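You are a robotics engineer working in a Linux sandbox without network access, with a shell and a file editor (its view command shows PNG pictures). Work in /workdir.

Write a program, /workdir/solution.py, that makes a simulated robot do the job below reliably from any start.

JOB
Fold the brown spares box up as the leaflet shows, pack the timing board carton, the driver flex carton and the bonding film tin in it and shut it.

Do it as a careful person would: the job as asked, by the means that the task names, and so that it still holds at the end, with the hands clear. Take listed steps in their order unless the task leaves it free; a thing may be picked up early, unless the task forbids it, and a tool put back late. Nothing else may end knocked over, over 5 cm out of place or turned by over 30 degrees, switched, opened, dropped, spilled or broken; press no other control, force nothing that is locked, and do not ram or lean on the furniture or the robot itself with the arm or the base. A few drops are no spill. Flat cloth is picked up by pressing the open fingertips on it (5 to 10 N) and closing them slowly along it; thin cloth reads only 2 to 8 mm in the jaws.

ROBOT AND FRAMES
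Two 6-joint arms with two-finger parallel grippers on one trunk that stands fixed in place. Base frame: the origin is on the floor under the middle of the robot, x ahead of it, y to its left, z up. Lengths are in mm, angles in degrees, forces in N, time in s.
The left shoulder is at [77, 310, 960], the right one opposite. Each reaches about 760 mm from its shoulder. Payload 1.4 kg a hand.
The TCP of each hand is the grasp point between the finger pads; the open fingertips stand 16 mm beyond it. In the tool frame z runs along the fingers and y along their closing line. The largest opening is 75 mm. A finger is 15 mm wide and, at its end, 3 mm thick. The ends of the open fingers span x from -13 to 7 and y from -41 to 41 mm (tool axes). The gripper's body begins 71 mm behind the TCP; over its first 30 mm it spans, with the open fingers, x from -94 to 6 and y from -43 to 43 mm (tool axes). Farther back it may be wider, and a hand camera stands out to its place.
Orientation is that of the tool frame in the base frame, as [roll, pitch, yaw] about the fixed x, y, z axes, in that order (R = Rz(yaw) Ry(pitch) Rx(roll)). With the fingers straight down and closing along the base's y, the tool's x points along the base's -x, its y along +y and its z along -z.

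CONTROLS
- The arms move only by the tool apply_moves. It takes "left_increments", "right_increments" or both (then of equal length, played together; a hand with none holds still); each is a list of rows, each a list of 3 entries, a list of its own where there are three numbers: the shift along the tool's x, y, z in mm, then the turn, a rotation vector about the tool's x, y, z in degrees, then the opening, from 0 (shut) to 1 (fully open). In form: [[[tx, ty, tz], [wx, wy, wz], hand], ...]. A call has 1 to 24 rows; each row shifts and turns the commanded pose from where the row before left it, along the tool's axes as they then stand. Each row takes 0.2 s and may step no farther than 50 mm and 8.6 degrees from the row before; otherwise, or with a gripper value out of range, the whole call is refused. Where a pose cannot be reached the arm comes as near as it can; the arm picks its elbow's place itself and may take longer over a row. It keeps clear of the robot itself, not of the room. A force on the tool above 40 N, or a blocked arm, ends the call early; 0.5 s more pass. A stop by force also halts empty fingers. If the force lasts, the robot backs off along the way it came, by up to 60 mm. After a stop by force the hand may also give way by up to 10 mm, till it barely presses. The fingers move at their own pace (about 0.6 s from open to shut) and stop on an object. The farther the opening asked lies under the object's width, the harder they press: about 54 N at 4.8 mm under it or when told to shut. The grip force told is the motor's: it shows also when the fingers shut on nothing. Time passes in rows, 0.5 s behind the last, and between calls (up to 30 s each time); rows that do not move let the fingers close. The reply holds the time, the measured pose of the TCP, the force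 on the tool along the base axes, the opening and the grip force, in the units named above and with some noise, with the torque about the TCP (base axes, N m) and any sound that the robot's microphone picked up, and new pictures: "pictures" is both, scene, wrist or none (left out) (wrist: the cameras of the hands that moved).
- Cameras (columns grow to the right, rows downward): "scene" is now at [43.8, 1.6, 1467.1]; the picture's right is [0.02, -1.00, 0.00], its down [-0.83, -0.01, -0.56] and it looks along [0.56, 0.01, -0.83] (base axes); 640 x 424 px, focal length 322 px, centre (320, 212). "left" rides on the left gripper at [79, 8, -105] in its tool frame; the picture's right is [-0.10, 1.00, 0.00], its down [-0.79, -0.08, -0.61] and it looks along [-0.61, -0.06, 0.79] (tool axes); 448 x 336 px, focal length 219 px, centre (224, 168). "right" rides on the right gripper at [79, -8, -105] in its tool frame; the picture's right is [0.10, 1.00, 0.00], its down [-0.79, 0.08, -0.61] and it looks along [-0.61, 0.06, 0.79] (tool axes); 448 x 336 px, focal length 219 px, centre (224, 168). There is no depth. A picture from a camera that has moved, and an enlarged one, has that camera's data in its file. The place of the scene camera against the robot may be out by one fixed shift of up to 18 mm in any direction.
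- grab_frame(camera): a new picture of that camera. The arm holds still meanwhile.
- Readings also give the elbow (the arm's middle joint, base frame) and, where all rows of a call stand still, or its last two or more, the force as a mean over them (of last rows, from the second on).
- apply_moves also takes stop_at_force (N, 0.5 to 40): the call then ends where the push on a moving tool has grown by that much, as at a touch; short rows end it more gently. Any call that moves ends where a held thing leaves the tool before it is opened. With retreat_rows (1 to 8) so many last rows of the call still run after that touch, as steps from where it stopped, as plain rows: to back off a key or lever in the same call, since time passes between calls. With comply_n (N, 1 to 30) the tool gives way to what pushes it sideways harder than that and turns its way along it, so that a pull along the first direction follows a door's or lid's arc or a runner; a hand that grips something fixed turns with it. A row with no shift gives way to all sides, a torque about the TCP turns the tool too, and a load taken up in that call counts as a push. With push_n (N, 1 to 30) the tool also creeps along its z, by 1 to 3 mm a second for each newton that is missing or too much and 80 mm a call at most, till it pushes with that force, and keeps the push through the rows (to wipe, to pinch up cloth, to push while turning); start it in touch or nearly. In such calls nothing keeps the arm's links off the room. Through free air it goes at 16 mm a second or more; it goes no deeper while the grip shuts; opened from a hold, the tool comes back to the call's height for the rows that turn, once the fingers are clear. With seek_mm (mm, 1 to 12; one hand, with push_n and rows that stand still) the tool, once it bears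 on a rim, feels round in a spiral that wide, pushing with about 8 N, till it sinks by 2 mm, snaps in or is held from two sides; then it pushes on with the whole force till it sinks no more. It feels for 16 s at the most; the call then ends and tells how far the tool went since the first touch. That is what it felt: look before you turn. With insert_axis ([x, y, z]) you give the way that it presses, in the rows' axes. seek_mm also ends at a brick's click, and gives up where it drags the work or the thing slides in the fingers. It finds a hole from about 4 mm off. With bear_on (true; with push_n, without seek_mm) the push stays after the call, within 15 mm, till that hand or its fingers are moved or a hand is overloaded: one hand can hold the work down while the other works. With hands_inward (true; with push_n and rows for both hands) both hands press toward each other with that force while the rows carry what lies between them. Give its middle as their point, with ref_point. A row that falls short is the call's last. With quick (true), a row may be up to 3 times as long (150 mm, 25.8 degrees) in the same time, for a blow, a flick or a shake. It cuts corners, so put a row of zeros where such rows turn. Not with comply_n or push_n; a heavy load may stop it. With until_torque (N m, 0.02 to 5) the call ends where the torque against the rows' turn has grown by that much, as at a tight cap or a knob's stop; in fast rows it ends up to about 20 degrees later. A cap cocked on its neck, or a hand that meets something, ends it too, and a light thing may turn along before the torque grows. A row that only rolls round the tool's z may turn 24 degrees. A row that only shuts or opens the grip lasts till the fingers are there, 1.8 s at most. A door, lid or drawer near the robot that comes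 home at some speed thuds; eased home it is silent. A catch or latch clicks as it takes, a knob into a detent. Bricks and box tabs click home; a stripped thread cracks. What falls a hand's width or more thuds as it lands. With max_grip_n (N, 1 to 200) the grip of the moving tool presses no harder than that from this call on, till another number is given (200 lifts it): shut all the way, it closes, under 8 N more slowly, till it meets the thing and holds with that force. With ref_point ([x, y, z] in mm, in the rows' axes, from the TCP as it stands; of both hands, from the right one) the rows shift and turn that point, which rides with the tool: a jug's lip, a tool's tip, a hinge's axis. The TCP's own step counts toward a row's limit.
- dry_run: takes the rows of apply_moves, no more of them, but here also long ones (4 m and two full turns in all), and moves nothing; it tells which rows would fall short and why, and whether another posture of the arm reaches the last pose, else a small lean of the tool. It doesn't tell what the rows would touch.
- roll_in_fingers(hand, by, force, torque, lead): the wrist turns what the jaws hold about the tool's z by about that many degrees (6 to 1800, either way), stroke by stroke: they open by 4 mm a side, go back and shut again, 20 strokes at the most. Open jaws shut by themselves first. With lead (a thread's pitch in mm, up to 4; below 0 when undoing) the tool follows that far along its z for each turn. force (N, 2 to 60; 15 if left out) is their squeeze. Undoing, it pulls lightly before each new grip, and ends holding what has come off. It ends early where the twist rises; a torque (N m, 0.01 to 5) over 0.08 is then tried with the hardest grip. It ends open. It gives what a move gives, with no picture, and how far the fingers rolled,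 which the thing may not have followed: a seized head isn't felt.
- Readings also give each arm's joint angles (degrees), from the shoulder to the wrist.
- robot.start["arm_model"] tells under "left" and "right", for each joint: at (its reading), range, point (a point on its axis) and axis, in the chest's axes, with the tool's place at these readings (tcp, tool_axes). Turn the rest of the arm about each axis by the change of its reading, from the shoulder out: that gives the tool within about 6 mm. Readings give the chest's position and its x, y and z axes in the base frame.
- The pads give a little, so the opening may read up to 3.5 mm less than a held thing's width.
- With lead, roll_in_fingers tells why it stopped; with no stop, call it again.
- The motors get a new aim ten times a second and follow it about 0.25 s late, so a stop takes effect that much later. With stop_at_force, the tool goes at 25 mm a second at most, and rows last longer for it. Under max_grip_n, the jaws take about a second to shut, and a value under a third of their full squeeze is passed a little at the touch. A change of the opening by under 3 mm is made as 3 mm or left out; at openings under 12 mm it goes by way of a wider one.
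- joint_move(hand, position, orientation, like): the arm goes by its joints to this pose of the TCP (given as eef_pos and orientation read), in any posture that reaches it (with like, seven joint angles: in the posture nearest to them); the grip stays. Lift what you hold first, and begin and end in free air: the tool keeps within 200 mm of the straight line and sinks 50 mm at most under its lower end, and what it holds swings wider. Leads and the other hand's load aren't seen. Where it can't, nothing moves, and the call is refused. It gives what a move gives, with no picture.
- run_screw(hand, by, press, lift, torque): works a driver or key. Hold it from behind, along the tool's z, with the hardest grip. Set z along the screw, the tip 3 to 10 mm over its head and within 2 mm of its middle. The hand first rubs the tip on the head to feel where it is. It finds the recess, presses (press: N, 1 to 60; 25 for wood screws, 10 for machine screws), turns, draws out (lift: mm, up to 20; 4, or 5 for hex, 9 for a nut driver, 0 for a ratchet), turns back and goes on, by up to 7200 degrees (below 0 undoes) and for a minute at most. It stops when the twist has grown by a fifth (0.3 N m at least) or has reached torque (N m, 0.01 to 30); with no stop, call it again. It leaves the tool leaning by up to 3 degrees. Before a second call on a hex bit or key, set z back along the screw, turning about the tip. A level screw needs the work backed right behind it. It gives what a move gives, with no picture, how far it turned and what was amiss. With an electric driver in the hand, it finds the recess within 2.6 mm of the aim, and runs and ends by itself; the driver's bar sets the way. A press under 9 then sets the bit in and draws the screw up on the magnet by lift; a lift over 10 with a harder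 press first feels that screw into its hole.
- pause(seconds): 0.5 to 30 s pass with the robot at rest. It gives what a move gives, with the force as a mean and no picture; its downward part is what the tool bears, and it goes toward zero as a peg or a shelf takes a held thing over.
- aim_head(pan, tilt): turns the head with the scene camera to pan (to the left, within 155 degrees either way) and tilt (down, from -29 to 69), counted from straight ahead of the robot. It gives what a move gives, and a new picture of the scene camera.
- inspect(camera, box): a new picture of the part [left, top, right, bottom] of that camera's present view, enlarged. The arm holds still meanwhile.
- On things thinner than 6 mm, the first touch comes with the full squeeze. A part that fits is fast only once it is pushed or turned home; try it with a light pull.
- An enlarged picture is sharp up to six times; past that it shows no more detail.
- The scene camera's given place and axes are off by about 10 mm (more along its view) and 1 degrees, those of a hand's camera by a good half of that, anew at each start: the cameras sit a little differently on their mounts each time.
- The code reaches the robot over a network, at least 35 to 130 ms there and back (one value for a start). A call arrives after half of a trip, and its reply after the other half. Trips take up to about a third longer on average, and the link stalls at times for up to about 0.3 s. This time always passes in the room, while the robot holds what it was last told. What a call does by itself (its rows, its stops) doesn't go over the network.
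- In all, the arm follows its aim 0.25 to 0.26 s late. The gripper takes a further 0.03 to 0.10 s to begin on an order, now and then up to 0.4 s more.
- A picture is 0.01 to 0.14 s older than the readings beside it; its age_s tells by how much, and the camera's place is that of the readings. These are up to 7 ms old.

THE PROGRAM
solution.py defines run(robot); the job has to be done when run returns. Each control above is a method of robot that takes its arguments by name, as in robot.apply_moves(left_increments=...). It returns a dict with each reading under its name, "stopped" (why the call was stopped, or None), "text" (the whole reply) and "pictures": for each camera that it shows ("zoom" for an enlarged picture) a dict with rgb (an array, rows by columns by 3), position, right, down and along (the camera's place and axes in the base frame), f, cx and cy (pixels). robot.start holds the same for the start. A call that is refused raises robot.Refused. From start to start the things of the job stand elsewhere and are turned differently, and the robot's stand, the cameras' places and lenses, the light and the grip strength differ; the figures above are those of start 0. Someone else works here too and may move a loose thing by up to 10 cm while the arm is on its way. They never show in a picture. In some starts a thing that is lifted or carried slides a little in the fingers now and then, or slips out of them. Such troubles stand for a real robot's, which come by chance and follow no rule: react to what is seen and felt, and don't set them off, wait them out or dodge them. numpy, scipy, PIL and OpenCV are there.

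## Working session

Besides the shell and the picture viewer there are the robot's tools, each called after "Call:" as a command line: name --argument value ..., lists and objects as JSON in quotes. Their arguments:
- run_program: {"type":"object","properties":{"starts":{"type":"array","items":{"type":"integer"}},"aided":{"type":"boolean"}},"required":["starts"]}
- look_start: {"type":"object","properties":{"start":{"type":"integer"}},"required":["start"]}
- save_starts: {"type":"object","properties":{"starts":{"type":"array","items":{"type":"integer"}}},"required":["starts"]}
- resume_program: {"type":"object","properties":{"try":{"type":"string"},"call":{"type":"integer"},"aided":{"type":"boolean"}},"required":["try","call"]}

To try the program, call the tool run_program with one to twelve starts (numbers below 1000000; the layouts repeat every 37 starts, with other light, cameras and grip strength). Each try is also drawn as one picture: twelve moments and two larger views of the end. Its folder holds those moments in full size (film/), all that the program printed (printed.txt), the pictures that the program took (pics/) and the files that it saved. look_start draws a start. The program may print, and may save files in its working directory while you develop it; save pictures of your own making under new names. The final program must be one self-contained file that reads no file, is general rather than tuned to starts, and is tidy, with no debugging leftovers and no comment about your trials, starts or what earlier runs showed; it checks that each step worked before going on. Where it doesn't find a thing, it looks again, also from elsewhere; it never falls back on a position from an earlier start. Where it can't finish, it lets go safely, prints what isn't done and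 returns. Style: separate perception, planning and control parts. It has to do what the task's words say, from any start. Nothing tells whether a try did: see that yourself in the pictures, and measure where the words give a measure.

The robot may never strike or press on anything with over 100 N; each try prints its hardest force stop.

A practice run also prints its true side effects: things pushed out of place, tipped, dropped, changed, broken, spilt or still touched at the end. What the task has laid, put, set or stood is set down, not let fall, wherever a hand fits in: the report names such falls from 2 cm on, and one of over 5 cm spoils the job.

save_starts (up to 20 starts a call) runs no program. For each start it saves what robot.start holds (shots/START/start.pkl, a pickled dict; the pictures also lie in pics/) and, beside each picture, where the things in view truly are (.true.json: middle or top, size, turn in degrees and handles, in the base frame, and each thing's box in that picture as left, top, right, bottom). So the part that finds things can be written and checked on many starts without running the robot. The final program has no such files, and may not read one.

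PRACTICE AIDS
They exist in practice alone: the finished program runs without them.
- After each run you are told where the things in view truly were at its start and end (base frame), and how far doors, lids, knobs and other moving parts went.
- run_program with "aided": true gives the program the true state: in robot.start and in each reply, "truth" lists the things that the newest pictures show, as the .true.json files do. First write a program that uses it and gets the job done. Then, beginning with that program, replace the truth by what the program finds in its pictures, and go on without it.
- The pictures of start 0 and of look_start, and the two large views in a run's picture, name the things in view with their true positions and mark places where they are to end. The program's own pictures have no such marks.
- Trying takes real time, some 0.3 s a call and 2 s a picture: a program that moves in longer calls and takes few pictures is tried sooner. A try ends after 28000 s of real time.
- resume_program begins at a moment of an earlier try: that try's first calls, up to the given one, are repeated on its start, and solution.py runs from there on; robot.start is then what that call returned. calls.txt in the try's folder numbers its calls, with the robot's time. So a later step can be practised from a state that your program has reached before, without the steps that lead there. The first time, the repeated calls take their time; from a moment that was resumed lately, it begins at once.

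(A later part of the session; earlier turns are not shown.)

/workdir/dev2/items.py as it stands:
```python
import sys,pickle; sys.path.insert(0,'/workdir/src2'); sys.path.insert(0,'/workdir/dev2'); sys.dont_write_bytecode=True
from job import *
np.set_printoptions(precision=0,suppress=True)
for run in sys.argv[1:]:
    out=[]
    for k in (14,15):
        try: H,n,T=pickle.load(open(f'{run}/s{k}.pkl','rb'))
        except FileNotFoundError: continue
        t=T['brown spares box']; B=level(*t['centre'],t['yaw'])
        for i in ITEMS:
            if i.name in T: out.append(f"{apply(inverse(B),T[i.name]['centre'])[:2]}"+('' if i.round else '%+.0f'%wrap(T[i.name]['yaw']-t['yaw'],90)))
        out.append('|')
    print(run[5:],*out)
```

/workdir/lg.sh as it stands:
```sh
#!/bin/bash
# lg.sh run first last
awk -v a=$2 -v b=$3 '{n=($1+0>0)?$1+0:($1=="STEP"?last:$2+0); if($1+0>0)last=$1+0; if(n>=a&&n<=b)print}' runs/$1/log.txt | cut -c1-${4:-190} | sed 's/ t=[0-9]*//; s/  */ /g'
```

Call:
run_program --starts '[6,7,8,15,40,50,54,88]' --aided true

```text
start 6: the program ran to its end; ended at 917 s after 497 calls; force stops 1, the hardest at 40 N; side effects: none; picture: runs/084_start6/film.png
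truly, at the start (base frame, mm): brown spares box middle [489.0, 118.0, 741.0], turned -54.0 degrees; timing board carton middle [504.0, 372.0, 749.0], turned -84.0 degrees; brown spares box inside top [490.0, 119.0, 743.0], turned -54.0 degrees; driver flex carton middle [429.0, -100.0, 749.0], turned -99.0 degrees; bonding film tin middle [548.0, -117.0, 749.0], turned -87.0 degrees; brown spares box left front ear middle [349.0, 151.0, 741.0], turned to -0.0 degrees (shut 90.0, open 0.0); brown spares box left side middle [425.0, 207.0, 741.0], turned to 0.0 degrees (shut 90.0, open 0.0); brown spares box front wall middle [415.0, 64.0, 741.0], turned to -0.0 degrees (shut 90.0, open 0.0); brown spares box left back ear middle [499.0, 260.0, 741.0], turned to 0.0 degrees (shut 90.0, open 0.0); brown spares box wall top middle [394.0, 49.0, 741.0], turned to -0.0 degrees (shut 90.0, open 0.0); brown spares box inner wall middle [373.0, 34.0, 741.0], turned to 0.0 degrees (shut 90.0, open 0.0); brown spares box back wall middle [563.0, 172.0, 741.0], turned to -0.0 degrees (shut 90.0, open 0.0); brown spares box left lid wing middle [578.0, 304.0, 741.0], turned to 0.0 degrees (shut 90.0, open 0.0); brown spares box right front ear middle [476.0, -25.0, 741.0], turned to -0.0 degrees (shut 90.0, open 0.0); brown spares box right side middle [553.0, 30.0, 741.0], turned to 0.0 degrees (shut 90.0, open 0.0); brown spares box lid middle [633.0, 223.0, 741.0], turned to 0.0 degrees (shut 90.0, open 0.0)
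truly, at the end (base frame, mm): brown spares box middle [438.0, -74.0, 741.0], turned -1.0 degrees; timing board carton middle [393.0, -69.0, 752.0], turned -90.0 degrees; brown spares box wall top middle [437.0, -140.0, 787.0], turned to 89.3 degrees (shut 90.0, open 0.0); brown spares box front wall middle [437.0, -143.0, 764.0], turned to 89.4 degrees (shut 90.0, open 0.0); brown spares box inner wall middle [437.0, -137.0, 764.0], turned to 91.3 degrees (shut 90.0, open 0.0); brown spares box lid flap middle [437.0, -132.0, 767.0], turned to 84.5 degrees (shut 90.0, open 0.0); brown spares box left side middle [351.0, -73.0, 764.0], turned to 89.6 degrees (shut 90.0, open 0.0); brown spares box left lid wing middle [356.0, -69.0, 769.0], turned to 89.0 degrees (shut 90.0, open 0.0); brown spares box lid middle [438.0, -67.0, 786.0], turned to 93.5 degrees (shut 90.0, open 0.0)
truly, parts that move: brown spares box left front ear turns from 90 (shut) to 0 (open) degrees: -0 at the start, -26.7 to 159.8 on the way, 89.6 at the end; brown spares box left side turns from 90 (shut) to 0 (open) degrees: 0 at the start, 0 to 147.5 on the way, 89.6 at the end; brown spares box front wall turns from 90 (shut) to 0 (open) degrees: -0 at the start, -0 to 90.6 on the way, 89.4 at the end; brown spares box left back ear turns from 90 (shut) to 0 (open) degrees: 0 at the start, -27.2 to 145.6 on the way, 89.4 at the end; brown spares box wall top turns from 90 (shut) to 0 (open) degrees: -0 at the start, -0.1 to 89.3 on the way, 89.3 at the end; brown spares box inner wall turns from 90 (shut) to 0 (open) degrees: 0 at the start, 0 to 110.9 on the way, 91.3 at the end; brown spares box back wall turns from 90 (shut) to 0 (open) degrees: -0 at the start, -2.7 to 90.6 on the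 way, 87.2 at the end; brown spares box left lid wing turns from 90 (shut) to 0 (open) degrees: 0 at the start, -0.1 to 153.5 on the way, 89 at the end
  !! 150 prise_side:207 stopped in row 5 (right hand): the force on the tool passed its limit at 40 N (the readings are from after the stop); the commanded pose is now the measured one
While trying to fold the right side up: a move was cut short (stopped in row 5 (right hand): the force on the tool passed its limit at 40 N (the readings are from after the stop); the commanded pose is now the measured one).
15 shut the box call 497 t=916 (438,-74,-1) Lfe=90 Ls=90 front=89 Lbe=89 top=89 inner=91 back=87 Lw=89 Rfe=90 Rs=89 lid=94 Rbe=89 Rw=90 flap=84

start 7: the program ran to its end; ended at 912 s after 507 calls; force stops 0; side effects: none; picture: runs/084_start7/film.png
truly, at the start (base frame, mm): brown spares box middle [457.0, 12.0, 741.0], turned 97.0 degrees; timing board carton middle [408.0, 247.0, 749.0], turned -86.0 degrees; brown spares box inside top [456.0, 12.0, 743.0], turned 97.0 degrees; driver flex carton middle [314.0, -265.0, 749.0], turned -67.0 degrees; bonding film tin middle [462.0, -260.0, 749.0], turned -99.0 degrees; brown spares box right back ear middle [353.0, 109.0, 741.0], turned to 0.0 degrees (shut 90.0, open 0.0); brown spares box right lid wing middle [265.0, 88.0, 741.0], turned to 0.0 degrees (shut 90.0, open 0.0); brown spares box back wall middle [366.0, 1.0, 741.0], turned to -0.0 degrees (shut 90.0, open 0.0); brown spares box lid middle [280.0, -10.0, 741.0], turned to 0.0 degrees (shut 90.0, open 0.0); brown spares box right side middle [444.0, 120.0, 741.0], turned to 0.0 degrees (shut 90.0, open 0.0); brown spares box left lid wing middle [290.0, -108.0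, 741.0], turned to 0.0 degrees (shut 90.0, open 0.0); brown spares box lid flap middle [199.0, -20.0, 741.0], turned to 0.0 degrees (shut 90.0, open 0.0); brown spares box left back ear middle [380.0, -107.0, 741.0], turned to 0.0 degrees (shut 90.0, open 0.0); brown spares box right front ear middle [537.0, 132.0, 741.0], turned to -0.0 degrees (shut 90.0, open 0.0); brown spares box left side middle [471.0, -96.0, 741.0], turned to 0.0 degrees (shut 90.0, open 0.0); brown spares box front wall middle [548.0, 23.0, 741.0], turned to -0.0 degrees (shut 90.0, open 0.0)
truly, at the end (base frame, mm): brown spares box middle [415.0, -67.0, 741.0], turned 0.0 degrees; timing board carton middle [371.0, -60.0, 752.0], turned -90.0 degrees; brown spares box inside top [415.0, -65.0, 743.0], turned 0.0 degrees; brown spares box wall top middle [414.0, -133.0, 786.0], turned to 91.8 degrees (shut 90.0, open 0.0); brown spares box front wall middle [414.0, -136.0, 764.0], turned to 89.4 degrees (shut 90.0, open 0.0); brown spares box inner wall middle [414.0, -129.0, 764.0], turned to 88.7 degrees (shut 90.0, open 0.0); brown spares box lid flap middle [414.0, -125.0, 765.0], turned to 83.7 degrees (shut 90.0, open 0.0); brown spares box left side middle [328.0, -66.0, 764.0], turned to 90.8 degrees (shut 90.0, open 0.0); brown spares box left lid wing middle [332.0, -62.0, 768.0], turned to 89.7 degrees (shut 90.0, open 0.0)
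truly, parts that move: brown spares box right back ear turns from 90 (shut) to 0 (open) degrees: 0 at the start, -28.4 to 150.3 on the way, 90.1 at the end; brown spares box right lid wing turns from 90 (shut) to 0 (open) degrees: 0 at the start, -0.1 to 153.6 on the way, 89.8 at the end; brown spares box back wall turns from 90 (shut) to 0 (open) degrees: -0 at the start, -2.2 to 90.6 on the way, 87.3 at the end; brown spares box lid turns from 90 (shut) to 0 (open) degrees: 0 at the start, -6.4 to 94.3 on the way, 94.2 at the end; brown spares box right side turns from 90 (shut) to 0 (open) degrees: 0 at the start, 0 to 148.4 on the way, 89.4 at the end; brown spares box left lid wing turns from 90 (shut) to 0 (open) degrees: 0 at the start, 0 to 153.3 on the way, 89.7 at the end; brown spares box lid flap turns from 90 (shut) to 0 (open) degrees: 0 at the start, -18.1 to 106.8 on the way, 83.7 at the end; brown spares box left back ear turns from 90 (shut) to 0 (open) degrees: 0 at the start, -44.8 to 145.6 on the way, 89.4 at the end
  !! 305 roll_front:356 stopped in row 5 (right hand): the held thing left the tool; the commanded pose is now the measured one
  !! 306 roll_front:356 stopped (right hand): the held thing left the tool; the commanded pose is now the measured one
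15 shut the box call 507 t=912 (415,-67,0) Rbe=90 Rw=90 back=87 lid=94 Rs=89 Lw=90 flap=84 Lbe=89 Rfe=90 Ls=91 front=89 top=92 Lfe=90 inner=89

start 8: the program ran to its end; ended at 988 s after 532 calls; force stops 1, the hardest at 40 N; side effects: none; picture: runs/084_start8/film.png
truly, at the start (base frame, mm): brown spares box middle [494.0, 120.0, 741.0], turned 98.0 degrees; timing board carton middle [452.0, 377.0, 749.0], turned -88.0 degrees; brown spares box inside top [493.0, 120.0, 743.0], turned 98.0 degrees; driver flex carton middle [379.0, -96.0, 749.0], turned -82.0 degrees; bonding film tin middle [482.0, -89.0, 749.0], turned -82.0 degrees; brown spares box right lid wing middle [302.0, 193.0, 741.0], turned to 0.0 degrees (shut 90.0, open 0.0); brown spares box right back ear middle [389.0, 215.0, 741.0], turned to 0.0 degrees (shut 90.0, open 0.0); brown spares box lid middle [318.0, 95.0, 741.0], turned to -0.0 degrees (shut 90.0, open 0.0); brown spares box back wall middle [404.0, 107.0, 741.0], turned to -0.0 degrees (shut 90.0, open 0.0); brown spares box right side middle [479.0, 228.0, 741.0], turned to 0.0 degrees (shut 90.0, open 0.0); brown spares box lid flap middle [237.0, 84.0, 741.0], turned to -0.0 degrees (shut 90.0, open 0.0); brown spares box left lid wing middle [329.0, -3.0, 741.0], turned to 0.0 degrees (shut 90.0, open 0.0); brown spares box left back ear middle [419.0, 0.0, 741.0], turned to 0.0 degrees (shut 90.0, open 0.0); brown spares box right front ear middle [573.0, 241.0, 741.0], turned to -0.0 degrees (shut 90.0, open 0.0); brown spares box front wall middle [585.0, 133.0, 741.0], turned to -0.0 degrees (shut 90.0, open 0.0); brown spares box left side middle [509.0, 12.0, 741.0], turned to 0.0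 degrees (shut 90.0, open 0.0)
truly, at the end (base frame, mm): brown spares box middle [423.0, -63.0, 741.0], turned 0.0 degrees; timing board carton middle [377.0, -59.0, 752.0], turned -90.0 degrees; brown spares box inside top [423.0, -62.0, 743.0], turned 0.0 degrees; brown spares box wall top middle [423.0, -129.0, 787.0], turned to 88.7 degrees (shut 90.0, open 0.0); brown spares box front wall middle [423.0, -133.0, 764.0], turned to 89.4 degrees (shut 90.0, open 0.0); brown spares box inner wall middle [423.0, -126.0, 764.0], turned to 91.8 degrees (shut 90.0, open 0.0); brown spares box lid flap middle [423.0, -122.0, 768.0], turned to 85.0 degrees (shut 90.0, open 0.0); brown spares box left side middle [336.0, -63.0, 764.0], turned to 89.2 degrees (shut 90.0, open 0.0); brown spares box left lid wing middle [341.0, -59.0, 769.0], turned to 89.9 degrees (shut 90.0, open 0.0)
truly, parts that move: brown spares box right lid wing turns from 90 (shut) to 0 (open) degrees: 0 at the start, 0 to 157 on the way, 90.4 at the end; brown spares box right back ear turns from 90 (shut) to 0 (open) degrees: 0 at the start, -30.4 to 151.1 on the way, 89.3 at the end; brown spares box lid turns from 90 (shut) to 0 (open) degrees: -0 at the start, -6 to 93.1 on the way, 93.1 at the end; brown spares box back wall turns from 90 (shut) to 0 (open) degrees: -0 at the start, -2.4 to 90.6 on the way, 87.2 at the end; brown spares box right side turns from 90 (shut) to 0 (open) degrees: 0 at the start, 0 to 148.9 on the way, 89.2 at the end; brown spares box lid flap turns from 90 (shut) to 0 (open) degrees: -0 at the start, -18.1 to 107.9 on the way, 85 at the end; brown spares box left lid wing turns from 90 (shut) to 0 (open) degrees: 0 at the start, 0 to 155.3 on the way,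 89.9 at the end; brown spares box left back ear turns from 90 (shut) to 0 (open) degrees: 0 at the start, -33.2 to 145.9 on the way, 89.3 at the end
  !! 185 prise_side:207 stopped in row 5 (right hand): the force on the tool passed its limit at 40 N (the readings are from after the stop); the commanded pose is now the measured one
While trying to fold the right side up: a move was cut short (stopped in row 5 (right hand): the force on the tool passed its limit at 40 N (the readings are from after the stop); the commanded pose is now the measured one).
15 shut the box call 532 t=987 (423,-63,0) Rw=90 Rbe=89 lid=93 back=87 Rs=89 flap=85 Lw=90 Lbe=89 Rfe=90 front=89 Ls=89 top=89 inner=92 Lfe=90

start 15: the program ran to its end; ended at 866 s after 491 calls; force stops 0; side effects: none; picture: runs/084_start15/film.png
truly, at the start (base frame, mm): brown spares box middle [364.0, 15.0, 741.0], turned -115.0 degrees; timing board carton middle [358.0, 327.0, 749.0], turned 93.0 degrees; brown spares box inside top [365.0, 15.0, 743.0], turned -115.0 degrees; driver flex carton middle [248.0, -142.0, 749.0], turned -71.0 degrees; bonding film tin middle [378.0, -175.0, 749.0], turned -90.0 degrees; brown spares box left front ear middle [324.0, 154.0, 741.0], turned to -0.0 degrees (shut 90.0, open 0.0); brown spares box left side middle [410.0, 114.0, 741.0], turned to 0.0 degrees (shut 90.0, open 0.0); brown spares box front wall middle [280.0, 54.0, 741.0], turned to -0.0 degrees (shut 90.0, open 0.0); brown spares box wall top middle [257.0, 65.0, 741.0], turned to -0.0 degrees (shut 90.0, open 0.0); brown spares box inner wall middle [234.0, 76.0, 741.0], turned to 0.0 degrees (shut 90.0, open 0.0); brown spares box left back ear middle [492.0, 76.0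, 741.0], turned to 0.0 degrees (shut 90.0, open 0.0); brown spares box right side middle [318.0, -84.0, 741.0], turned to 0.0 degrees (shut 90.0, open 0.0); brown spares box right front ear middle [232.0, -44.0, 741.0], turned to -0.0 degrees (shut 90.0, open 0.0); brown spares box right back ear middle [400.0, -122.0, 741.0], turned to 0.0 degrees (shut 90.0, open 0.0); brown spares box back wall middle [447.0, -23.0, 741.0], turned to -0.0 degrees (shut 90.0, open 0.0); brown spares box left lid wing middle [569.0, 29.0, 741.0], turned to 0.0 degrees (shut 90.0, open 0.0)
truly, at the end (base frame, mm): brown spares box middle [411.0, -75.0, 741.0], turned -1.0 degrees; timing board carton middle [366.0, -71.0, 752.0], turned 88.0 degrees; brown spares box wall top middle [409.0, -141.0, 787.0], turned to 90.1 degrees (shut 90.0, open 0.0); brown spares box front wall middle [409.0, -144.0, 764.0], turned to 89.4 degrees (shut 90.0, open 0.0); brown spares box inner wall middle [409.0, -137.0, 764.0], turned to 90.5 degrees (shut 90.0, open 0.0); brown spares box lid flap middle [409.0, -133.0, 767.0], turned to 84.4 degrees (shut 90.0, open 0.0); brown spares box left side middle [324.0, -73.0, 764.0], turned to 89.3 degrees (shut 90.0, open 0.0); brown spares box left lid wing middle [329.0, -68.0, 769.0], turned to 89.9 degrees (shut 90.0, open 0.0); brown spares box lid middle [411.0, -67.0, 786.0], turned to 93.6 degrees (shut 90.0, open 0.0)
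truly, parts that move: brown spares box left front ear turns from 90 (shut) to 0 (open) degrees: -0 at the start, -27.8 to 160.5 on the way, 89.6 at the end; brown spares box left side turns from 90 (shut) to 0 (open) degrees: 0 at the start, 0 to 148 on the way, 89.3 at the end; brown spares box front wall turns from 90 (shut) to 0 (open) degrees: -0 at the start, -0 to 90.7 on the way, 89.4 at the end; brown spares box wall top turns from 90 (shut) to 0 (open) degrees: -0 at the start, -0 to 90.1 on the way, 90.1 at the end; brown spares box inner wall turns from 90 (shut) to 0 (open) degrees: 0 at the start, 0 to 112.1 on the way, 90.5 at the end; brown spares box left back ear turns from 90 (shut) to 0 (open) degrees: 0 at the start, -27.8 to 144.8 on the way, 89.3 at the end; brown spares box right side turns from 90 (shut) to 0 (open) degrees: 0 at the start, 0 to 145.2 on the way, 89.3 at the end; brown spares box right front ear turns from 90 (shut) to 0 (open) degrees: -0 at the start, -20.6 to 160.2 on the way, 89.6 at the end
  !! 291 roll_front:354 stopped in row 1 (right hand): the held thing left the tool; the commanded pose is now the measured one
  !! 292 roll_front:354 stopped (right hand): the held thing left the tool; the commanded pose is now the measured one
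  !! 295 roll_front:356 stopped in row 6 (right hand): the held thing left the tool; the commanded pose is now the measured one
  !! 296 roll_front:356 stopped (right hand): the held thing left the tool; the commanded pose is now the measured one
15 shut the box call 491 t=865 (411,-75,-1) Lfe=90 Ls=89 front=89 top=90 inner=90 Lbe=89 Rs=89 Rfe=90 Rbe=90 back=87 Lw=90 Rw=89 lid=94 flap=84

start 40: the program ran to its end; ended at 170 s after 130 calls; force stops 0; side effects: none; picture: runs/084_start40/film.png
truly, at the start (base frame, mm): brown spares box middle [407.0, 166.0, 741.0], turned -100.0 degrees; timing board carton middle [461.0, 406.0, 749.0], turned 76.0 degrees; brown spares box inside top [409.0, 166.0, 743.0], turned -100.0 degrees; driver flex carton middle [338.0, -117.0, 749.0], turned -95.0 degrees; bonding film tin middle [478.0, -114.0, 749.0], turned -91.0 degrees; brown spares box right side middle [389.0, 58.0, 741.0], turned to 0.0 degrees (shut 90.0, open 0.0); brown spares box right front ear middle [296.0, 74.0, 741.0], turned to -0.0 degrees (shut 90.0, open 0.0); brown spares box left front ear middle [332.0, 289.0, 741.0], turned to -0.0 degrees (shut 90.0, open 0.0); brown spares box front wall middle [317.0, 181.0, 741.0], turned to -0.0 degrees (shut 90.0, open 0.0); brown spares box wall top middle [291.0, 186.0, 741.0], turned to -0.0 degrees (shut 90.0, open 0.0); brown spares box inner wall middle [266.0, 190.0, 741.0], turned to 0.0 degrees (shut 90.0, open 0.0); brown spares box left side middle [425.0, 274.0, 741.0], turned to 0.0 degrees (shut 90.0, open 0.0); brown spares box right back ear middle [478.0, 43.0, 741.0], turned to 0.0 degrees (shut 90.0, open 0.0); brown spares box left back ear middle [515.0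, 258.0, 741.0], turned to 0.0 degrees (shut 90.0, open 0.0); brown spares box back wall middle [497.0, 151.0, 741.0], turned to -0.0 degrees (shut 90.0, open 0.0); brown spares box right lid wing middle [569.0, 38.0, 741.0], turned to 0.0 degrees (shut 90.0, open 0.0)
truly, at the end (base frame, mm): brown spares box middle [407.0, 166.0, 741.0], turned -100.0 degrees; timing board carton middle [461.0, 406.0, 749.0], turned 76.0 degrees; brown spares box inside top [409.0, 166.0, 743.0], turned -100.0 degrees; driver flex carton middle [337.0, -264.0, 749.0], turned -94.0 degrees; bonding film tin middle [516.0, -248.0, 749.0], turned -92.0 degrees; brown spares box left front ear middle [332.0, 289.0, 741.0], turned to -0.0 degrees (shut 90.0, open 0.0); brown spares box inner wall middle [266.0, 190.0, 741.0], turned to 0.0 degrees (shut 90.0, open 0.0); brown spares box left side middle [425.0, 274.0, 741.0], turned to 0.0 degrees (shut 90.0, open 0.0); brown spares box wall top middle [291.0, 186.0, 741.0], turned to -0.0 degrees (shut 90.0, open 0.0); brown spares box front wall middle [317.0, 181.0, 741.0], turned to -0.0 degrees (shut 90.0, open 0.0); brown spares box left back ear middle [515.0, 258.0, 741.0], turned to 0.0 degrees (shut 90.0, open 0.0); brown spares box right front ear middle [296.0, 74.0, 741.0], turned to -0.0 degrees (shut 90.0, open 0.0)
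truly, parts that move: brown spares box right side turns from 90 (shut) to 0 (open) degrees: 0 at the start, 0 to 0 on the way, 0 at the end; brown spares box right front ear turns from 90 (shut) to 0 (open) degrees: -0 at the start, -0 to -0 on the way, -0 at the end; brown spares box left front ear turns from 90 (shut) to 0 (open) degrees: -0 at the start, -0 to -0 on the way, -0 at the end; brown spares box front wall turns from 90 (shut) to 0 (open) degrees: -0 at the start, -0 to -0 on the way, -0 at the end; brown spares box wall top turns from 90 (shut) to 0 (open) degrees: -0 at the start, -0 to -0 on the way, -0 at the end; brown spares box inner wall turns from 90 (shut) to 0 (open) degrees: 0 at the start, 0 to 0 on the way, 0 at the end; brown spares box left side turns from 90 (shut) to 0 (open) degrees: 0 at the start, 0 to 0 on the way, 0 at the end; brown spares box right back ear turns from 90 (shut) to 0 (open) degrees: 0 at the start, 0 to 0 on the way, 0 at the end
While trying to draw the blank into place: the blank lies out of reach.
While trying to draw the blank into place: the blank lies out of reach.
While trying to draw the blank into place: the blank lies out of reach.
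While trying to draw the blank into place: the blank lies out of reach.
4 calibrate the right  FAILED call 130 t=165 (407,166,-100)

start 50: the program ran to its end; ended at 726 s after 373 calls; force stops 0; side effects: none; picture: runs/084_start50/film.png
truly, at the start (base frame, mm): brown spares box middle [482.0, 83.0, 741.0], turned -76.0 degrees; timing board carton middle [498.0, 300.0, 749.0], turned -91.0 degrees; brown spares box inside top [484.0, 83.0, 743.0], turned -76.0 degrees; driver flex carton middle [442.0, -224.0, 749.0], turned -98.0 degrees; bonding film tin middle [543.0, -211.0, 749.0], turned -90.0 degrees; brown spares box left front ear middle [365.0, 167.0, 741.0], turned to -0.0 degrees (shut 90.0, open 0.0); brown spares box left side middle [456.0, 189.0, 741.0], turned to 0.0 degrees (shut 90.0, open 0.0); brown spares box wall top middle [368.0, 55.0, 741.0], turned to -0.0 degrees (shut 90.0, open 0.0); brown spares box front wall middle [393.0, 61.0, 741.0], turned to -0.0 degrees (shut 90.0, open 0.0); brown spares box inner wall middle [343.0, 49.0, 741.0], turned to 0.0 degrees (shut 90.0, open 0.0); brown spares box left back ear middle [545.0, 210.0, 741.0], turned to 0.0 degrees (shut 90.0, open 0.0); brown spares box right front ear middle [416.0, -45.0, 741.0], turned to -0.0 degrees (shut 90.0, open 0.0); brown spares box back wall middle [571.0, 104.0, 741.0], turned to -0.0 degrees (shut 90.0, open 0.0); brown spares box right side middle [508.0, -24.0, 741.0], turned to 0.0 degrees (shut 90.0, open 0.0); brown spares box left lid wing middle [635.0, 221.0, 741.0], turned to 0.0 degrees (shut 90.0, open 0.0); brown spares box right back ear middle [596.0, -2.0, 741.0], turned to 0.0 degrees (shut 90.0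, open 0.0)
truly, at the end (base frame, mm): brown spares box middle [426.0, -27.0, 741.0], turned -56.0 degrees; timing board carton middle [498.0, 300.0, 749.0], turned -91.0 degrees; brown spares box inside top [427.0, -26.0, 743.0], turned -56.0 degrees; driver flex carton middle [448.0, -285.0, 749.0], turned -98.0 degrees; bonding film tin middle [543.0, -211.0, 749.0], turned -90.0 degrees; brown spares box left lid wing middle [512.0, 129.0, 811.0], turned to 90.4 degrees (shut 90.0, open 0.0); brown spares box wall top middle [371.0, -64.0, 787.0], turned to 86.6 degrees (shut 90.0, open 0.0); brown spares box front wall middle [368.0, -66.0, 764.0], turned to 89.4 degrees (shut 90.0, open 0.0)
truly, parts that move: brown spares box left front ear turns from 90 (shut) to 0 (open) degrees: -0 at the start, -70 to 159.8 on the way, 89.6 at the end; brown spares box left side turns from 90 (shut) to 0 (open) degrees: 0 at the start, 0 to 160 on the way, 91.2 at the end; brown spares box wall top turns from 90 (shut) to 0 (open) degrees: -0 at the start, -0 to 89.1 on the way, 86.6 at the end; brown spares box front wall turns from 90 (shut) to 0 (open) degrees: -0 at the start, -0 to 90.7 on the way, 89.4 at the end; brown spares box inner wall turns from 90 (shut) to 0 (open) degrees: 0 at the start, 0 to 111.5 on the way, 92.5 at the end; brown spares box left back ear turns from 90 (shut) to 0 (open) degrees: 0 at the start, -70.5 to 146.5 on the way, 87.3 at the end; brown spares box right front ear turns from 90 (shut) to 0 (open) degrees: -0 at the start, -29 to 157.7 on the way, 89.6 at the end; brown spares box back wall turns from 90 (shut) to 0 (open) degrees: -0 at the start, -4.5 to 48.8 on the way, 29.7 at the end
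  !! 283 roll_front:354 stopped in row 1 (right hand): the held thing left the tool; the commanded pose is now the measured one
While trying to pack the timing board carton: there is no way to take the timing board carton where it has to go.
While trying to pack the timing board carton: there is no way to take the timing board carton where it has to go.
While trying to pack the timing board carton: there is no way to take the timing board carton where it has to go.
While trying to pack the timing board carton: there is no way to take the timing board carton where it has to go.
12 pack the timing boar FAILED call 373 t=722 (426,-27,-56) Lfe=90 Ls=91 top=87 front=89 inner=92 Lbe=87 Rfe=90 back=30 Rs=89 Lw=90 Rbe=90 Rw=90 flap=50

start 54: the program ran to its end; ended at 965 s after 530 calls; force stops 0; side effects: none; picture: runs/084_start54/film.png
truly, at the start (base frame, mm): brown spares box middle [458.0, 55.0, 741.0], turned 93.0 degrees; timing board carton middle [395.0, 266.0, 749.0], turned -86.0 degrees; brown spares box inside top [456.0, 55.0, 743.0], turned 93.0 degrees; driver flex carton middle [290.0, -258.0, 749.0], turned -98.0 degrees; bonding film tin middle [463.0, -266.0, 749.0], turned -96.0 degrees; brown spares box right lid wing middle [271.0, 144.0, 741.0], turned to 0.0 degrees (shut 90.0, open 0.0); brown spares box right back ear middle [361.0, 159.0, 741.0], turned to 0.0 degrees (shut 90.0, open 0.0); brown spares box lid middle [280.0, 46.0, 741.0], turned to 0.0 degrees (shut 90.0, open 0.0); brown spares box left lid wing middle [282.0, -53.0, 741.0], turned to 0.0 degrees (shut 90.0, open 0.0); brown spares box back wall middle [366.0, 50.0, 741.0], turned to -0.0 degrees (shut 90.0, open 0.0); brown spares box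 left back ear middle [373.0, -58.0, 741.0], turned to 0.0 degrees (shut 90.0, open 0.0); brown spares box lid flap middle [198.0, 41.0, 741.0], turned to 0.0 degrees (shut 90.0, open 0.0); brown spares box right side middle [452.0, 164.0, 741.0], turned to 0.0 degrees (shut 90.0, open 0.0); brown spares box left side middle [464.0, -54.0, 741.0], turned to 0.0 degrees (shut 90.0, open 0.0); brown spares box right front ear middle [546.0, 169.0, 741.0], turned to -0.0 degrees (shut 90.0, open 0.0); brown spares box front wall middle [549.0, 60.0, 741.0], turned to -0.0 degrees (shut 90.0, open 0.0)
truly, at the end (base frame, mm): brown spares box middle [423.0, -66.0, 741.0], turned -1.0 degrees; timing board carton middle [377.0, -63.0, 752.0], turned -92.0 degrees; brown spares box wall top middle [421.0, -132.0, 787.0], turned to 90.1 degrees (shut 90.0, open 0.0); brown spares box front wall middle [421.0, -135.0, 764.0], turned to 89.4 degrees (shut 90.0, open 0.0); brown spares box inner wall middle [421.0, -128.0, 764.0], turned to 90.4 degrees (shut 90.0, open 0.0); brown spares box lid flap middle [422.0, -124.0, 768.0], turned to 85.1 degrees (shut 90.0, open 0.0); brown spares box left side middle [336.0, -63.0, 764.0], turned to 89.2 degrees (shut 90.0, open 0.0); brown spares box left lid wing middle [341.0, -59.0, 770.0], turned to 89.8 degrees (shut 90.0, open 0.0); brown spares box lid middle [423.0, -59.0, 786.0], turned to 92.9 degrees (shut 90.0, open 0.0)
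truly, parts that move: brown spares box right lid wing turns from 90 (shut) to 0 (open) degrees: 0 at the start, 0 to 153.1 on the way, 89.7 at the end; brown spares box right back ear turns from 90 (shut) to 0 (open) degrees: 0 at the start, -27.8 to 151.6 on the way, 90.1 at the end; brown spares box lid turns from 90 (shut) to 0 (open) degrees: 0 at the start, -6 to 92.9 on the way, 92.9 at the end; brown spares box left lid wing turns from 90 (shut) to 0 (open) degrees: 0 at the start, 0 to 154.1 on the way, 89.8 at the end; brown spares box back wall turns from 90 (shut) to 0 (open) degrees: -0 at the start, -1.5 to 90.6 on the way, 87.2 at the end; brown spares box left back ear turns from 90 (shut) to 0 (open) degrees: 0 at the start, -28 to 146.2 on the way, 89.3 at the end; brown spares box lid flap turns from 90 (shut) to 0 (open) degrees: 0 at the start, -18.3 to 110 on the way, 85.1 at the end; brown spares box right side turns from 90 (shut) to 0 (open) degrees: 0 at the start, 0 to 148 on the way, 89.2 at the end
15 shut the box call 530 t=964 (423,-66,-1) Rw=90 Rbe=90 lid=93 Lw=90 back=87 Lbe=89 flap=85 Rs=89 Ls=89 Rfe=90 front=89 top=90 inner=90 Lfe=90

start 88: the program ran to its end; ended at 875 s after 491 calls; force stops 0; side effects: none; picture: runs/084_start88/film.png
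truly, at the start (base frame, mm): brown spares box middle [464.0, 73.0, 741.0], turned -88.0 degrees; timing board carton middle [463.0, 425.0, 749.0], turned -92.0 degrees; brown spares box inside top [466.0, 73.0, 743.0], turned -88.0 degrees; driver flex carton middle [352.0, -114.0, 749.0], turned -96.0 degrees; bonding film tin middle [493.0, -120.0, 749.0], turned -85.0 degrees; brown spares box left front ear middle [366.0, 178.0, 741.0], turned to -0.0 degrees (shut 90.0, open 0.0); brown spares box left side middle [460.0, 182.0, 741.0], turned to 0.0 degrees (shut 90.0, open 0.0); brown spares box wall top middle [347.0, 69.0, 741.0], turned to -0.0 degrees (shut 90.0, open 0.0); brown spares box front wall middle [372.0, 69.0, 741.0], turned to -0.0 degrees (shut 90.0, open 0.0); brown spares box inner wall middle [321.0, 68.0, 741.0], turned to 0.0 degrees (shut 90.0, open 0.0); brown spares box left back ear middle [551.0, 185.0, 741.0], turned to 0.0 degrees (shut 90.0, open 0.0); brown spares box back wall middle [556.0, 76.0, 741.0], turned to -0.0 degrees (shut 90.0, open 0.0); brown spares box right front ear middle [374.0, -40.0, 741.0], turned to -0.0 degrees (shut 90.0, open 0.0); brown spares box left lid wing middle [641.0, 179.0, 741.0], turned to 0.0 degrees (shut 90.0, open 0.0); brown spares box right side middle [468.0, -36.0, 741.0], turned to 0.0 degrees (shut 90.0, open 0.0); brown spares box lid middle [642.0, 80.0, 741.0], turned to 0.0 degrees (shut 90.0, open 0.0)
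truly, at the end (base frame, mm): brown spares box middle [424.0, -74.0, 741.0], turned -1.0 degrees; timing board carton middle [378.0, -66.0, 752.0], turned -91.0 degrees; brown spares box inside top [424.0, -72.0, 743.0], turned -1.0 degrees; brown spares box wall top middle [423.0, -140.0, 787.0], turned to 90.1 degrees (shut 90.0, open 0.0); brown spares box front wall middle [423.0, -143.0, 764.0], turned to 89.4 degrees (shut 90.0, open 0.0); brown spares box inner wall middle [423.0, -137.0, 764.0], turned to 90.5 degrees (shut 90.0, open 0.0); brown spares box lid flap middle [423.0, -132.0, 768.0], turned to 85.1 degrees (shut 90.0, open 0.0); brown spares box left side middle [338.0, -72.0, 764.0], turned to 89.2 degrees (shut 90.0, open 0.0); brown spares box left lid wing middle [342.0, -68.0, 770.0], turned to 89.2 degrees (shut 90.0, open 0.0)
truly, parts that move: brown spares box left front ear turns from 90 (shut) to 0 (open) degrees: -0 at the start, -25 to 158.4 on the way, 89.6 at the end; brown spares box left side turns from 90 (shut) to 0 (open) degrees: 0 at the start, 0 to 146.9 on the way, 89.2 at the end; brown spares box wall top turns from 90 (shut) to 0 (open) degrees: -0 at the start, -0 to 90.1 on the way, 90.1 at the end; brown spares box front wall turns from 90 (shut) to 0 (open) degrees: -0 at the start, -0 to 90.6 on the way, 89.4 at the end; brown spares box inner wall turns from 90 (shut) to 0 (open) degrees: 0 at the start, 0 to 111.1 on the way, 90.5 at the end; brown spares box left back ear turns from 90 (shut) to 0 (open) degrees: 0 at the start, -25.4 to 146.2 on the way, 89.3 at the end; brown spares box back wall turns from 90 (shut) to 0 (open) degrees: -0 at the start, -2.4 to 90.6 on the way, 87.2 at the end; brown spares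 box right front ear turns from 90 (shut) to 0 (open) degrees: -0 at the start, -25.4 to 158 on the way, 89.6 at the end
  !! 288 roll_front:354 stopped in row 1 (right hand): the held thing left the tool; the commanded pose is now the measured one
15 shut the box call 491 t=874 (424,-74,-1) Lfe=90 Ls=89 top=90 front=89 inner=90 Lbe=89 back=87 Rfe=90 Lw=89 Rs=89 lid=93 Rbe=89 Rw=90 flap=85
```

```bash
cd /workdir; cp -r src2 old/src2_084; python3 dev2/items.py runs/084_start{6,7,8,15,54,88}; ./lg.sh 084_start6 143 165 170; ./lg.sh 084_start8 180 188 170; ./lg.sh 084_start50 166 186 190; cat dev2/fake2.py | head -50
```

```text
084_start6 [-44.   2.]+1 [36. 34.]+0 [ 35. -22.] | [-45.   4.]+1 [36. 38.]+0 [ 35. -20.] |
084_start7 [-43.   7.]+0 [34. 35.]-1 [ 35. -20.] | [-44.   7.]+0 [34. 36.]-1 [ 35. -19.] |
084_start8 [-46.   3.]+0 [38. 30.]-1 [ 36. -24.] | [-46.   4.]+0 [38. 32.]-1 [ 36. -24.] |
084_start15 [-45.   1.]-1 [37. 34.]-1 [ 37. -22.] | [-45.   3.]-1 [37. 41.]+0 [ 36. -21.] |
084_start54 [-45.   1.]-1 [35. 36.]-1 [ 36. -19.] | [-46.   2.]-1 [35. 36.]-2 [ 35. -20.] |
084_start88 [-45.   4.]-1 [34. 31.]-2 [ 34. -22.] | [-46.   7.]+0 [33. 35.]-1 [ 33. -18.] |
 LOOK 143 fold_side:192 share 0.99 [-15.8 5.7] 0.3 Ls 69/69
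144 fold_side:179 (392,-2,-89) |l [-114 -0 57] miss[1 -0 -1] F[0 1 -0] w0.0 |r [63 0 20] miss[0 0 -0] F[0 1 -1] w75.0
146 prise_side:201 (392,-2,-89) |r [63 -1 9] miss[0 -1 -0] F[1 -0 -0] w75.0
147 prise_side:203 (392,-2,-89) |r [62 -0 2] miss[-0 -0 -0] F[2 -1 -9] w74.7
148 prise_side:204 (392,-4,-89) |r [66 -0 1] miss[4 -0 -1] F[-1 1 -12] w64.8
149 prise_side:206 (392,-4,-89) |r [67 -0 1] miss[4 -0 -1] F[-4 0 -23] w63.9
150 prise_side:207 Rs=14 (392,-1,-89) |r [78 -3 11] miss[16 -3 8] F[0 -1 -0] w53.0
151 prise_side:207 (392,-1,-89) 
152 prise_side:207 (392,-1,-89) 
153 back_off:98 (392,-1,-89) |l [-114 -1 57] miss[-0 0 0] F[-0 -0 0] w13.9
154 back_off:99 (392,-1,-89) |l [-144 -2 107] miss[-1 -2 -2] F[-1 -0 0] w13.9
155 back_off:98 (392,0,-89) |r [77 -1 7] miss[3 2 1] F[-1 0 -1] w66.7
156 back_off:99 (392,0,-89) |r [49 -3 58] miss[1 -1 -2] F[-2 2 0] w67.0
157 attempt:716 (392,0,-89) |l [-440 -102 208] miss[-1 5 4] F[1 -0 -1] w13.9 |r [442 -127 205] miss[1 -1 1] F[-0 -1 0] w67.0
 LOOK 159 attempt:716 share 1.00 [-16. 5.3] 0.1 Rs 15/14
160 fold_side:179 (392,0,-89) |l [-115 -1 56] miss[0 -1 -1] F[0 -0 -2] w0.0 |r [61 -3 19] miss[-1 -3 -1] F[-1 0 -0] w75.0
162 prise_side:201 (392,0,-89) |r [61 -3 7] miss[-1 -3 -2] F[-0 0 -1] w75.0
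163 prise_side:202 (392,0,-89) |r [62 -4 7] miss[-0 -4 -2] F[-2 2 -0] w75.0
164 prise_side:202 (392,0,-89) |r [62 0 8] miss[-0 0 -1] F[-2 1 0] w75.0
165 prise_side:203 (392,0,-89) |r [61 3 3] miss[-1 3 1] F[5 1 -11] w74.4
180 prise_side:202 (373,8,-90) |r [61 2 10] miss[-2 2 1] F[1 -1 1] w74.9
181 prise_side:202 (373,8,-90) |r [62 2 9] miss[-1 2 0] F[1 -1 1] w74.9
182 prise_side:203 (373,8,-90) |r [63 1 3] miss[1 1 -0] F[3 0 -10] w74.5
183 prise_side:204 (373,4,-90) |r [65 1 2] miss[2 1 -0] F[-0 1 -12] w65.7
184 prise_side:206 (373,5,-90) |r [67 2 3] miss[4 2 0] F[-5 -0 -24] w62.2
185 prise_side:207 Rs=14 (374,7,-90) |r [80 -3 10] miss[18 -3 7] F[2 -1 -0] w52.6
186 prise_side:207 (374,7,-90) 
187 prise_side:207 (374,7,-90) 
188 back_off:98 (374,7,-90) |l [-115 -3 56] miss[-0 0 -0] F[0 -0 1] w14.0
166 set_sides:225 (368,-4,-91) |r [124 2 30] miss[-1 2 1] F[-0 1 -1] w0.0
167 set_sides:226 Ls=137 Rfe=-3 Rs=138 Rbe=-3 (368,-6,-91) |l [-68 -3 21] miss[-0 -3 -3] F[9 2 -4] w0.0 |r [66 3 24] miss[-1 3 0] F[-9 2 -4] w0.0
168 set_sides:232 Lfe=-10 Ls=142 Lbe=-10 Rfe=-11 Rs=142 Rbe=-12 (368,-6,-91) |l [-66 -3 21] miss[-0 -3 -0] F[5 2 -14] w0.0 |r [63 4 23] miss[-2 4 2] F[-6 1 -14] w0.0
169 set_sides:232 Lfe=-16 Ls=144 Lbe=-17 Rfe=-18 Rs=145 Rbe=-18 (369,-6,-91) |l [-65 -2 20] miss[1 -2 -1] F[5 1 -15] w0.0 |r [63 3 22] miss[-2 3 1] F[-5 1 -15] w0.0
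170 set_sides:232 Lfe=-21 Ls=146 Lbe=-22 Rfe=-24 Rs=147 Rbe=-24 (369,-6,-91) |l [-64 -2 19] miss[1 -2 -2] F[6 1 -17] w0.0 |r [63 4 21] miss[-3 4 -0] F[-4 2 -15] w0.1
171 set_sides:232 Lfe=-26 Lbe=-26 Rfe=-28 Rbe=-28 (369,-6,-91) |l [-64 -2 19] miss[1 -2 -2] F[4 0 -18] w0.0 |r [62 4 20] miss[-3 4 -1] F[-5 1 -14] w0.1
172 set_sides:232 Lfe=-29 Ls=149 Lbe=-30 Rs=149 (369,-6,-91) |l [-64 -2 18] miss[2 -2 -3] F[4 1 -20] w0.0 |r [62 4 20] miss[-4 4 -1] F[-6 1 -12] w0.0
173 set_sides:232 Lfe=-34 Lbe=-34 Rbe=-30 (369,-6,-91) |l [-63 -1 18] miss[2 -1 -3] F[4 -1 -22] w0.0 |r [62 4 20] miss[-4 4 -1] F[-6 2 -11] w0.0
174 set_sides:232 Lfe=-41 Ls=152 Lbe=-41 (369,-6,-91) |l [-63 -1 17] miss[3 -1 -4] F[5 0 -22] w0.0 |r [62 4 20] miss[-3 4 -1] F[-5 0 -6] w0.0
175 set_sides:232 Lfe=-52 Ls=156 Lbe=-53 (369,-6,-91) |l [-62 -1 16] miss[4 -1 -5] F[4 2 -21] w0.0 |r [62 4 20] miss[-3 4 -1] F[-7 2 -5] w0.0
176 set_sides:232 Lfe=-65 Ls=159 Lbe=-66 (369,-6,-91) |l [-61 -2 13] miss[4 -2 -8] F[4 1 -14] w0.0 |r [62 4 20] miss[-3 4 -1] F[-7 2 -5] w0.0
177 set_sides:232 Lfe=-70 Lbe=-70 Rbe=-28 (369,-6,-91) |l [-61 -2 13] miss[4 -2 -8] F[5 0 -12] w0.0 |r [62 4 20] miss[-3 4 -1] F[-8 2 -5] w0.0
178 set_sides:232 (369,-6,-91) |l [-61 -2 12] miss[5 -2 -9] F[6 1 -9] w0.0 |r [62 4 20] miss[-3 4 -1] F[-6 1 -5] w0.0
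179 set_sides:232 (369,-6,-91) |l [-61 -2 12] miss[5 -2 -9] F[6 -0 -8] w0.0 |r [62 4 20] miss[-3 4 -1] F[-6 2 -5] w0.0
180 set_sides:235 Lfe=-38 Ls=95 Lbe=-38 Rfe=-13 Rs=88 Rbe=-13 (368,-5,-91) |l [-111 -0 61] miss[2 -0 -4] F[0 -1 1] w0.0 |r [114 3 65] miss[1 3 -0] F[0 -1 1] w0.0
181 set_sides:237 (368,-5,-91) |l [-440 -117 204] miss[-0 1 -0] F[0 -0 1] w0.0 |r [443 -119 207] miss[4 -1 3] F[-1 0 -0] w0.0
 LOOK 183 set_sides:237 share 0.85 [9.4 3.8] 0.8 Ls 94/95 Rs 89/88
STEP 7 set the sides uprigh call 183 (368,-5,-91) Lfe=-38 Ls=95 Lbe=-38 Rfe=-13 Rs=88 Rbe=-13
184 fold_ears:252 (368,-5,-91) |l [-103 129 55] miss[0 -1 -3] F[0 -1 -1] w0.0
186 fold_ears:253 (368,-5,-91) |l [-77 143 5] miss[-2 -3 -4] F[2 3 -0] w0.0
"""Fake runs with real calibrations and a box that is set down a little off its stations."""
import sys; sys.path.insert(0,'/workdir/dev2'); sys.dont_write_bytecode=True
from fake import *
import h as hh
def withcal(n,run,seed,leaf=None):
    h=fake(n,leaf); H,_,_=pickle.load(open(f'/workdir/runs/{run}/s3.pkl','rb'))
    for s in SIDES:
        a,b=h.arms[s],H.arms[s]; a.offsets,a.mount=b.offsets,b.mount.copy(); a.mount[2,3]+=740-H.bench.table
    rng=np.random.default_rng(seed); st=plan.station
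    off={k:(rng.uniform(-8,8,2),rng.uniform(-3,3)) for k in STATIONS}
    def station(name,folds,room,table):
        b=st(name,folds,room,table); d,y=off[name]; return level(*(b[:2,3]+d),table,yaw_of(b)+y)
    job.station=station
    return h
if __name__=='__main__':
  for spec in sys.argv[1:]:
    n,run,seed,*lf=spec.split(':'); h=withcal(int(n),run,int(seed),*map(int,lf)); print('==',spec)
    for name,step,_ in job_steps()[4:]:
        try: step(h)
        except Trouble as e: print('  TROUBLE',name,e); import traceback; print([f'{f.name}:{f.lineno}' for f in traceback.extract_tb(e.__traceback__)]); break
        g=h.rig; lim=dict(joint=2,elbow=32,trunk=6,table=12,gap=4,leaf=15)
        w=[f'{k}={float(v):.0f}:{w}@{c}'.replace(', ',',') for k,(v,w,c) in sorted(g.worst.items()) if v<lim[k]]; g.worst={}
        if w or 'ears' in name: print('  ',name[:18],h.bench.box[:2,3].round(),round(yaw_of(h.bench.box)),*w)
```

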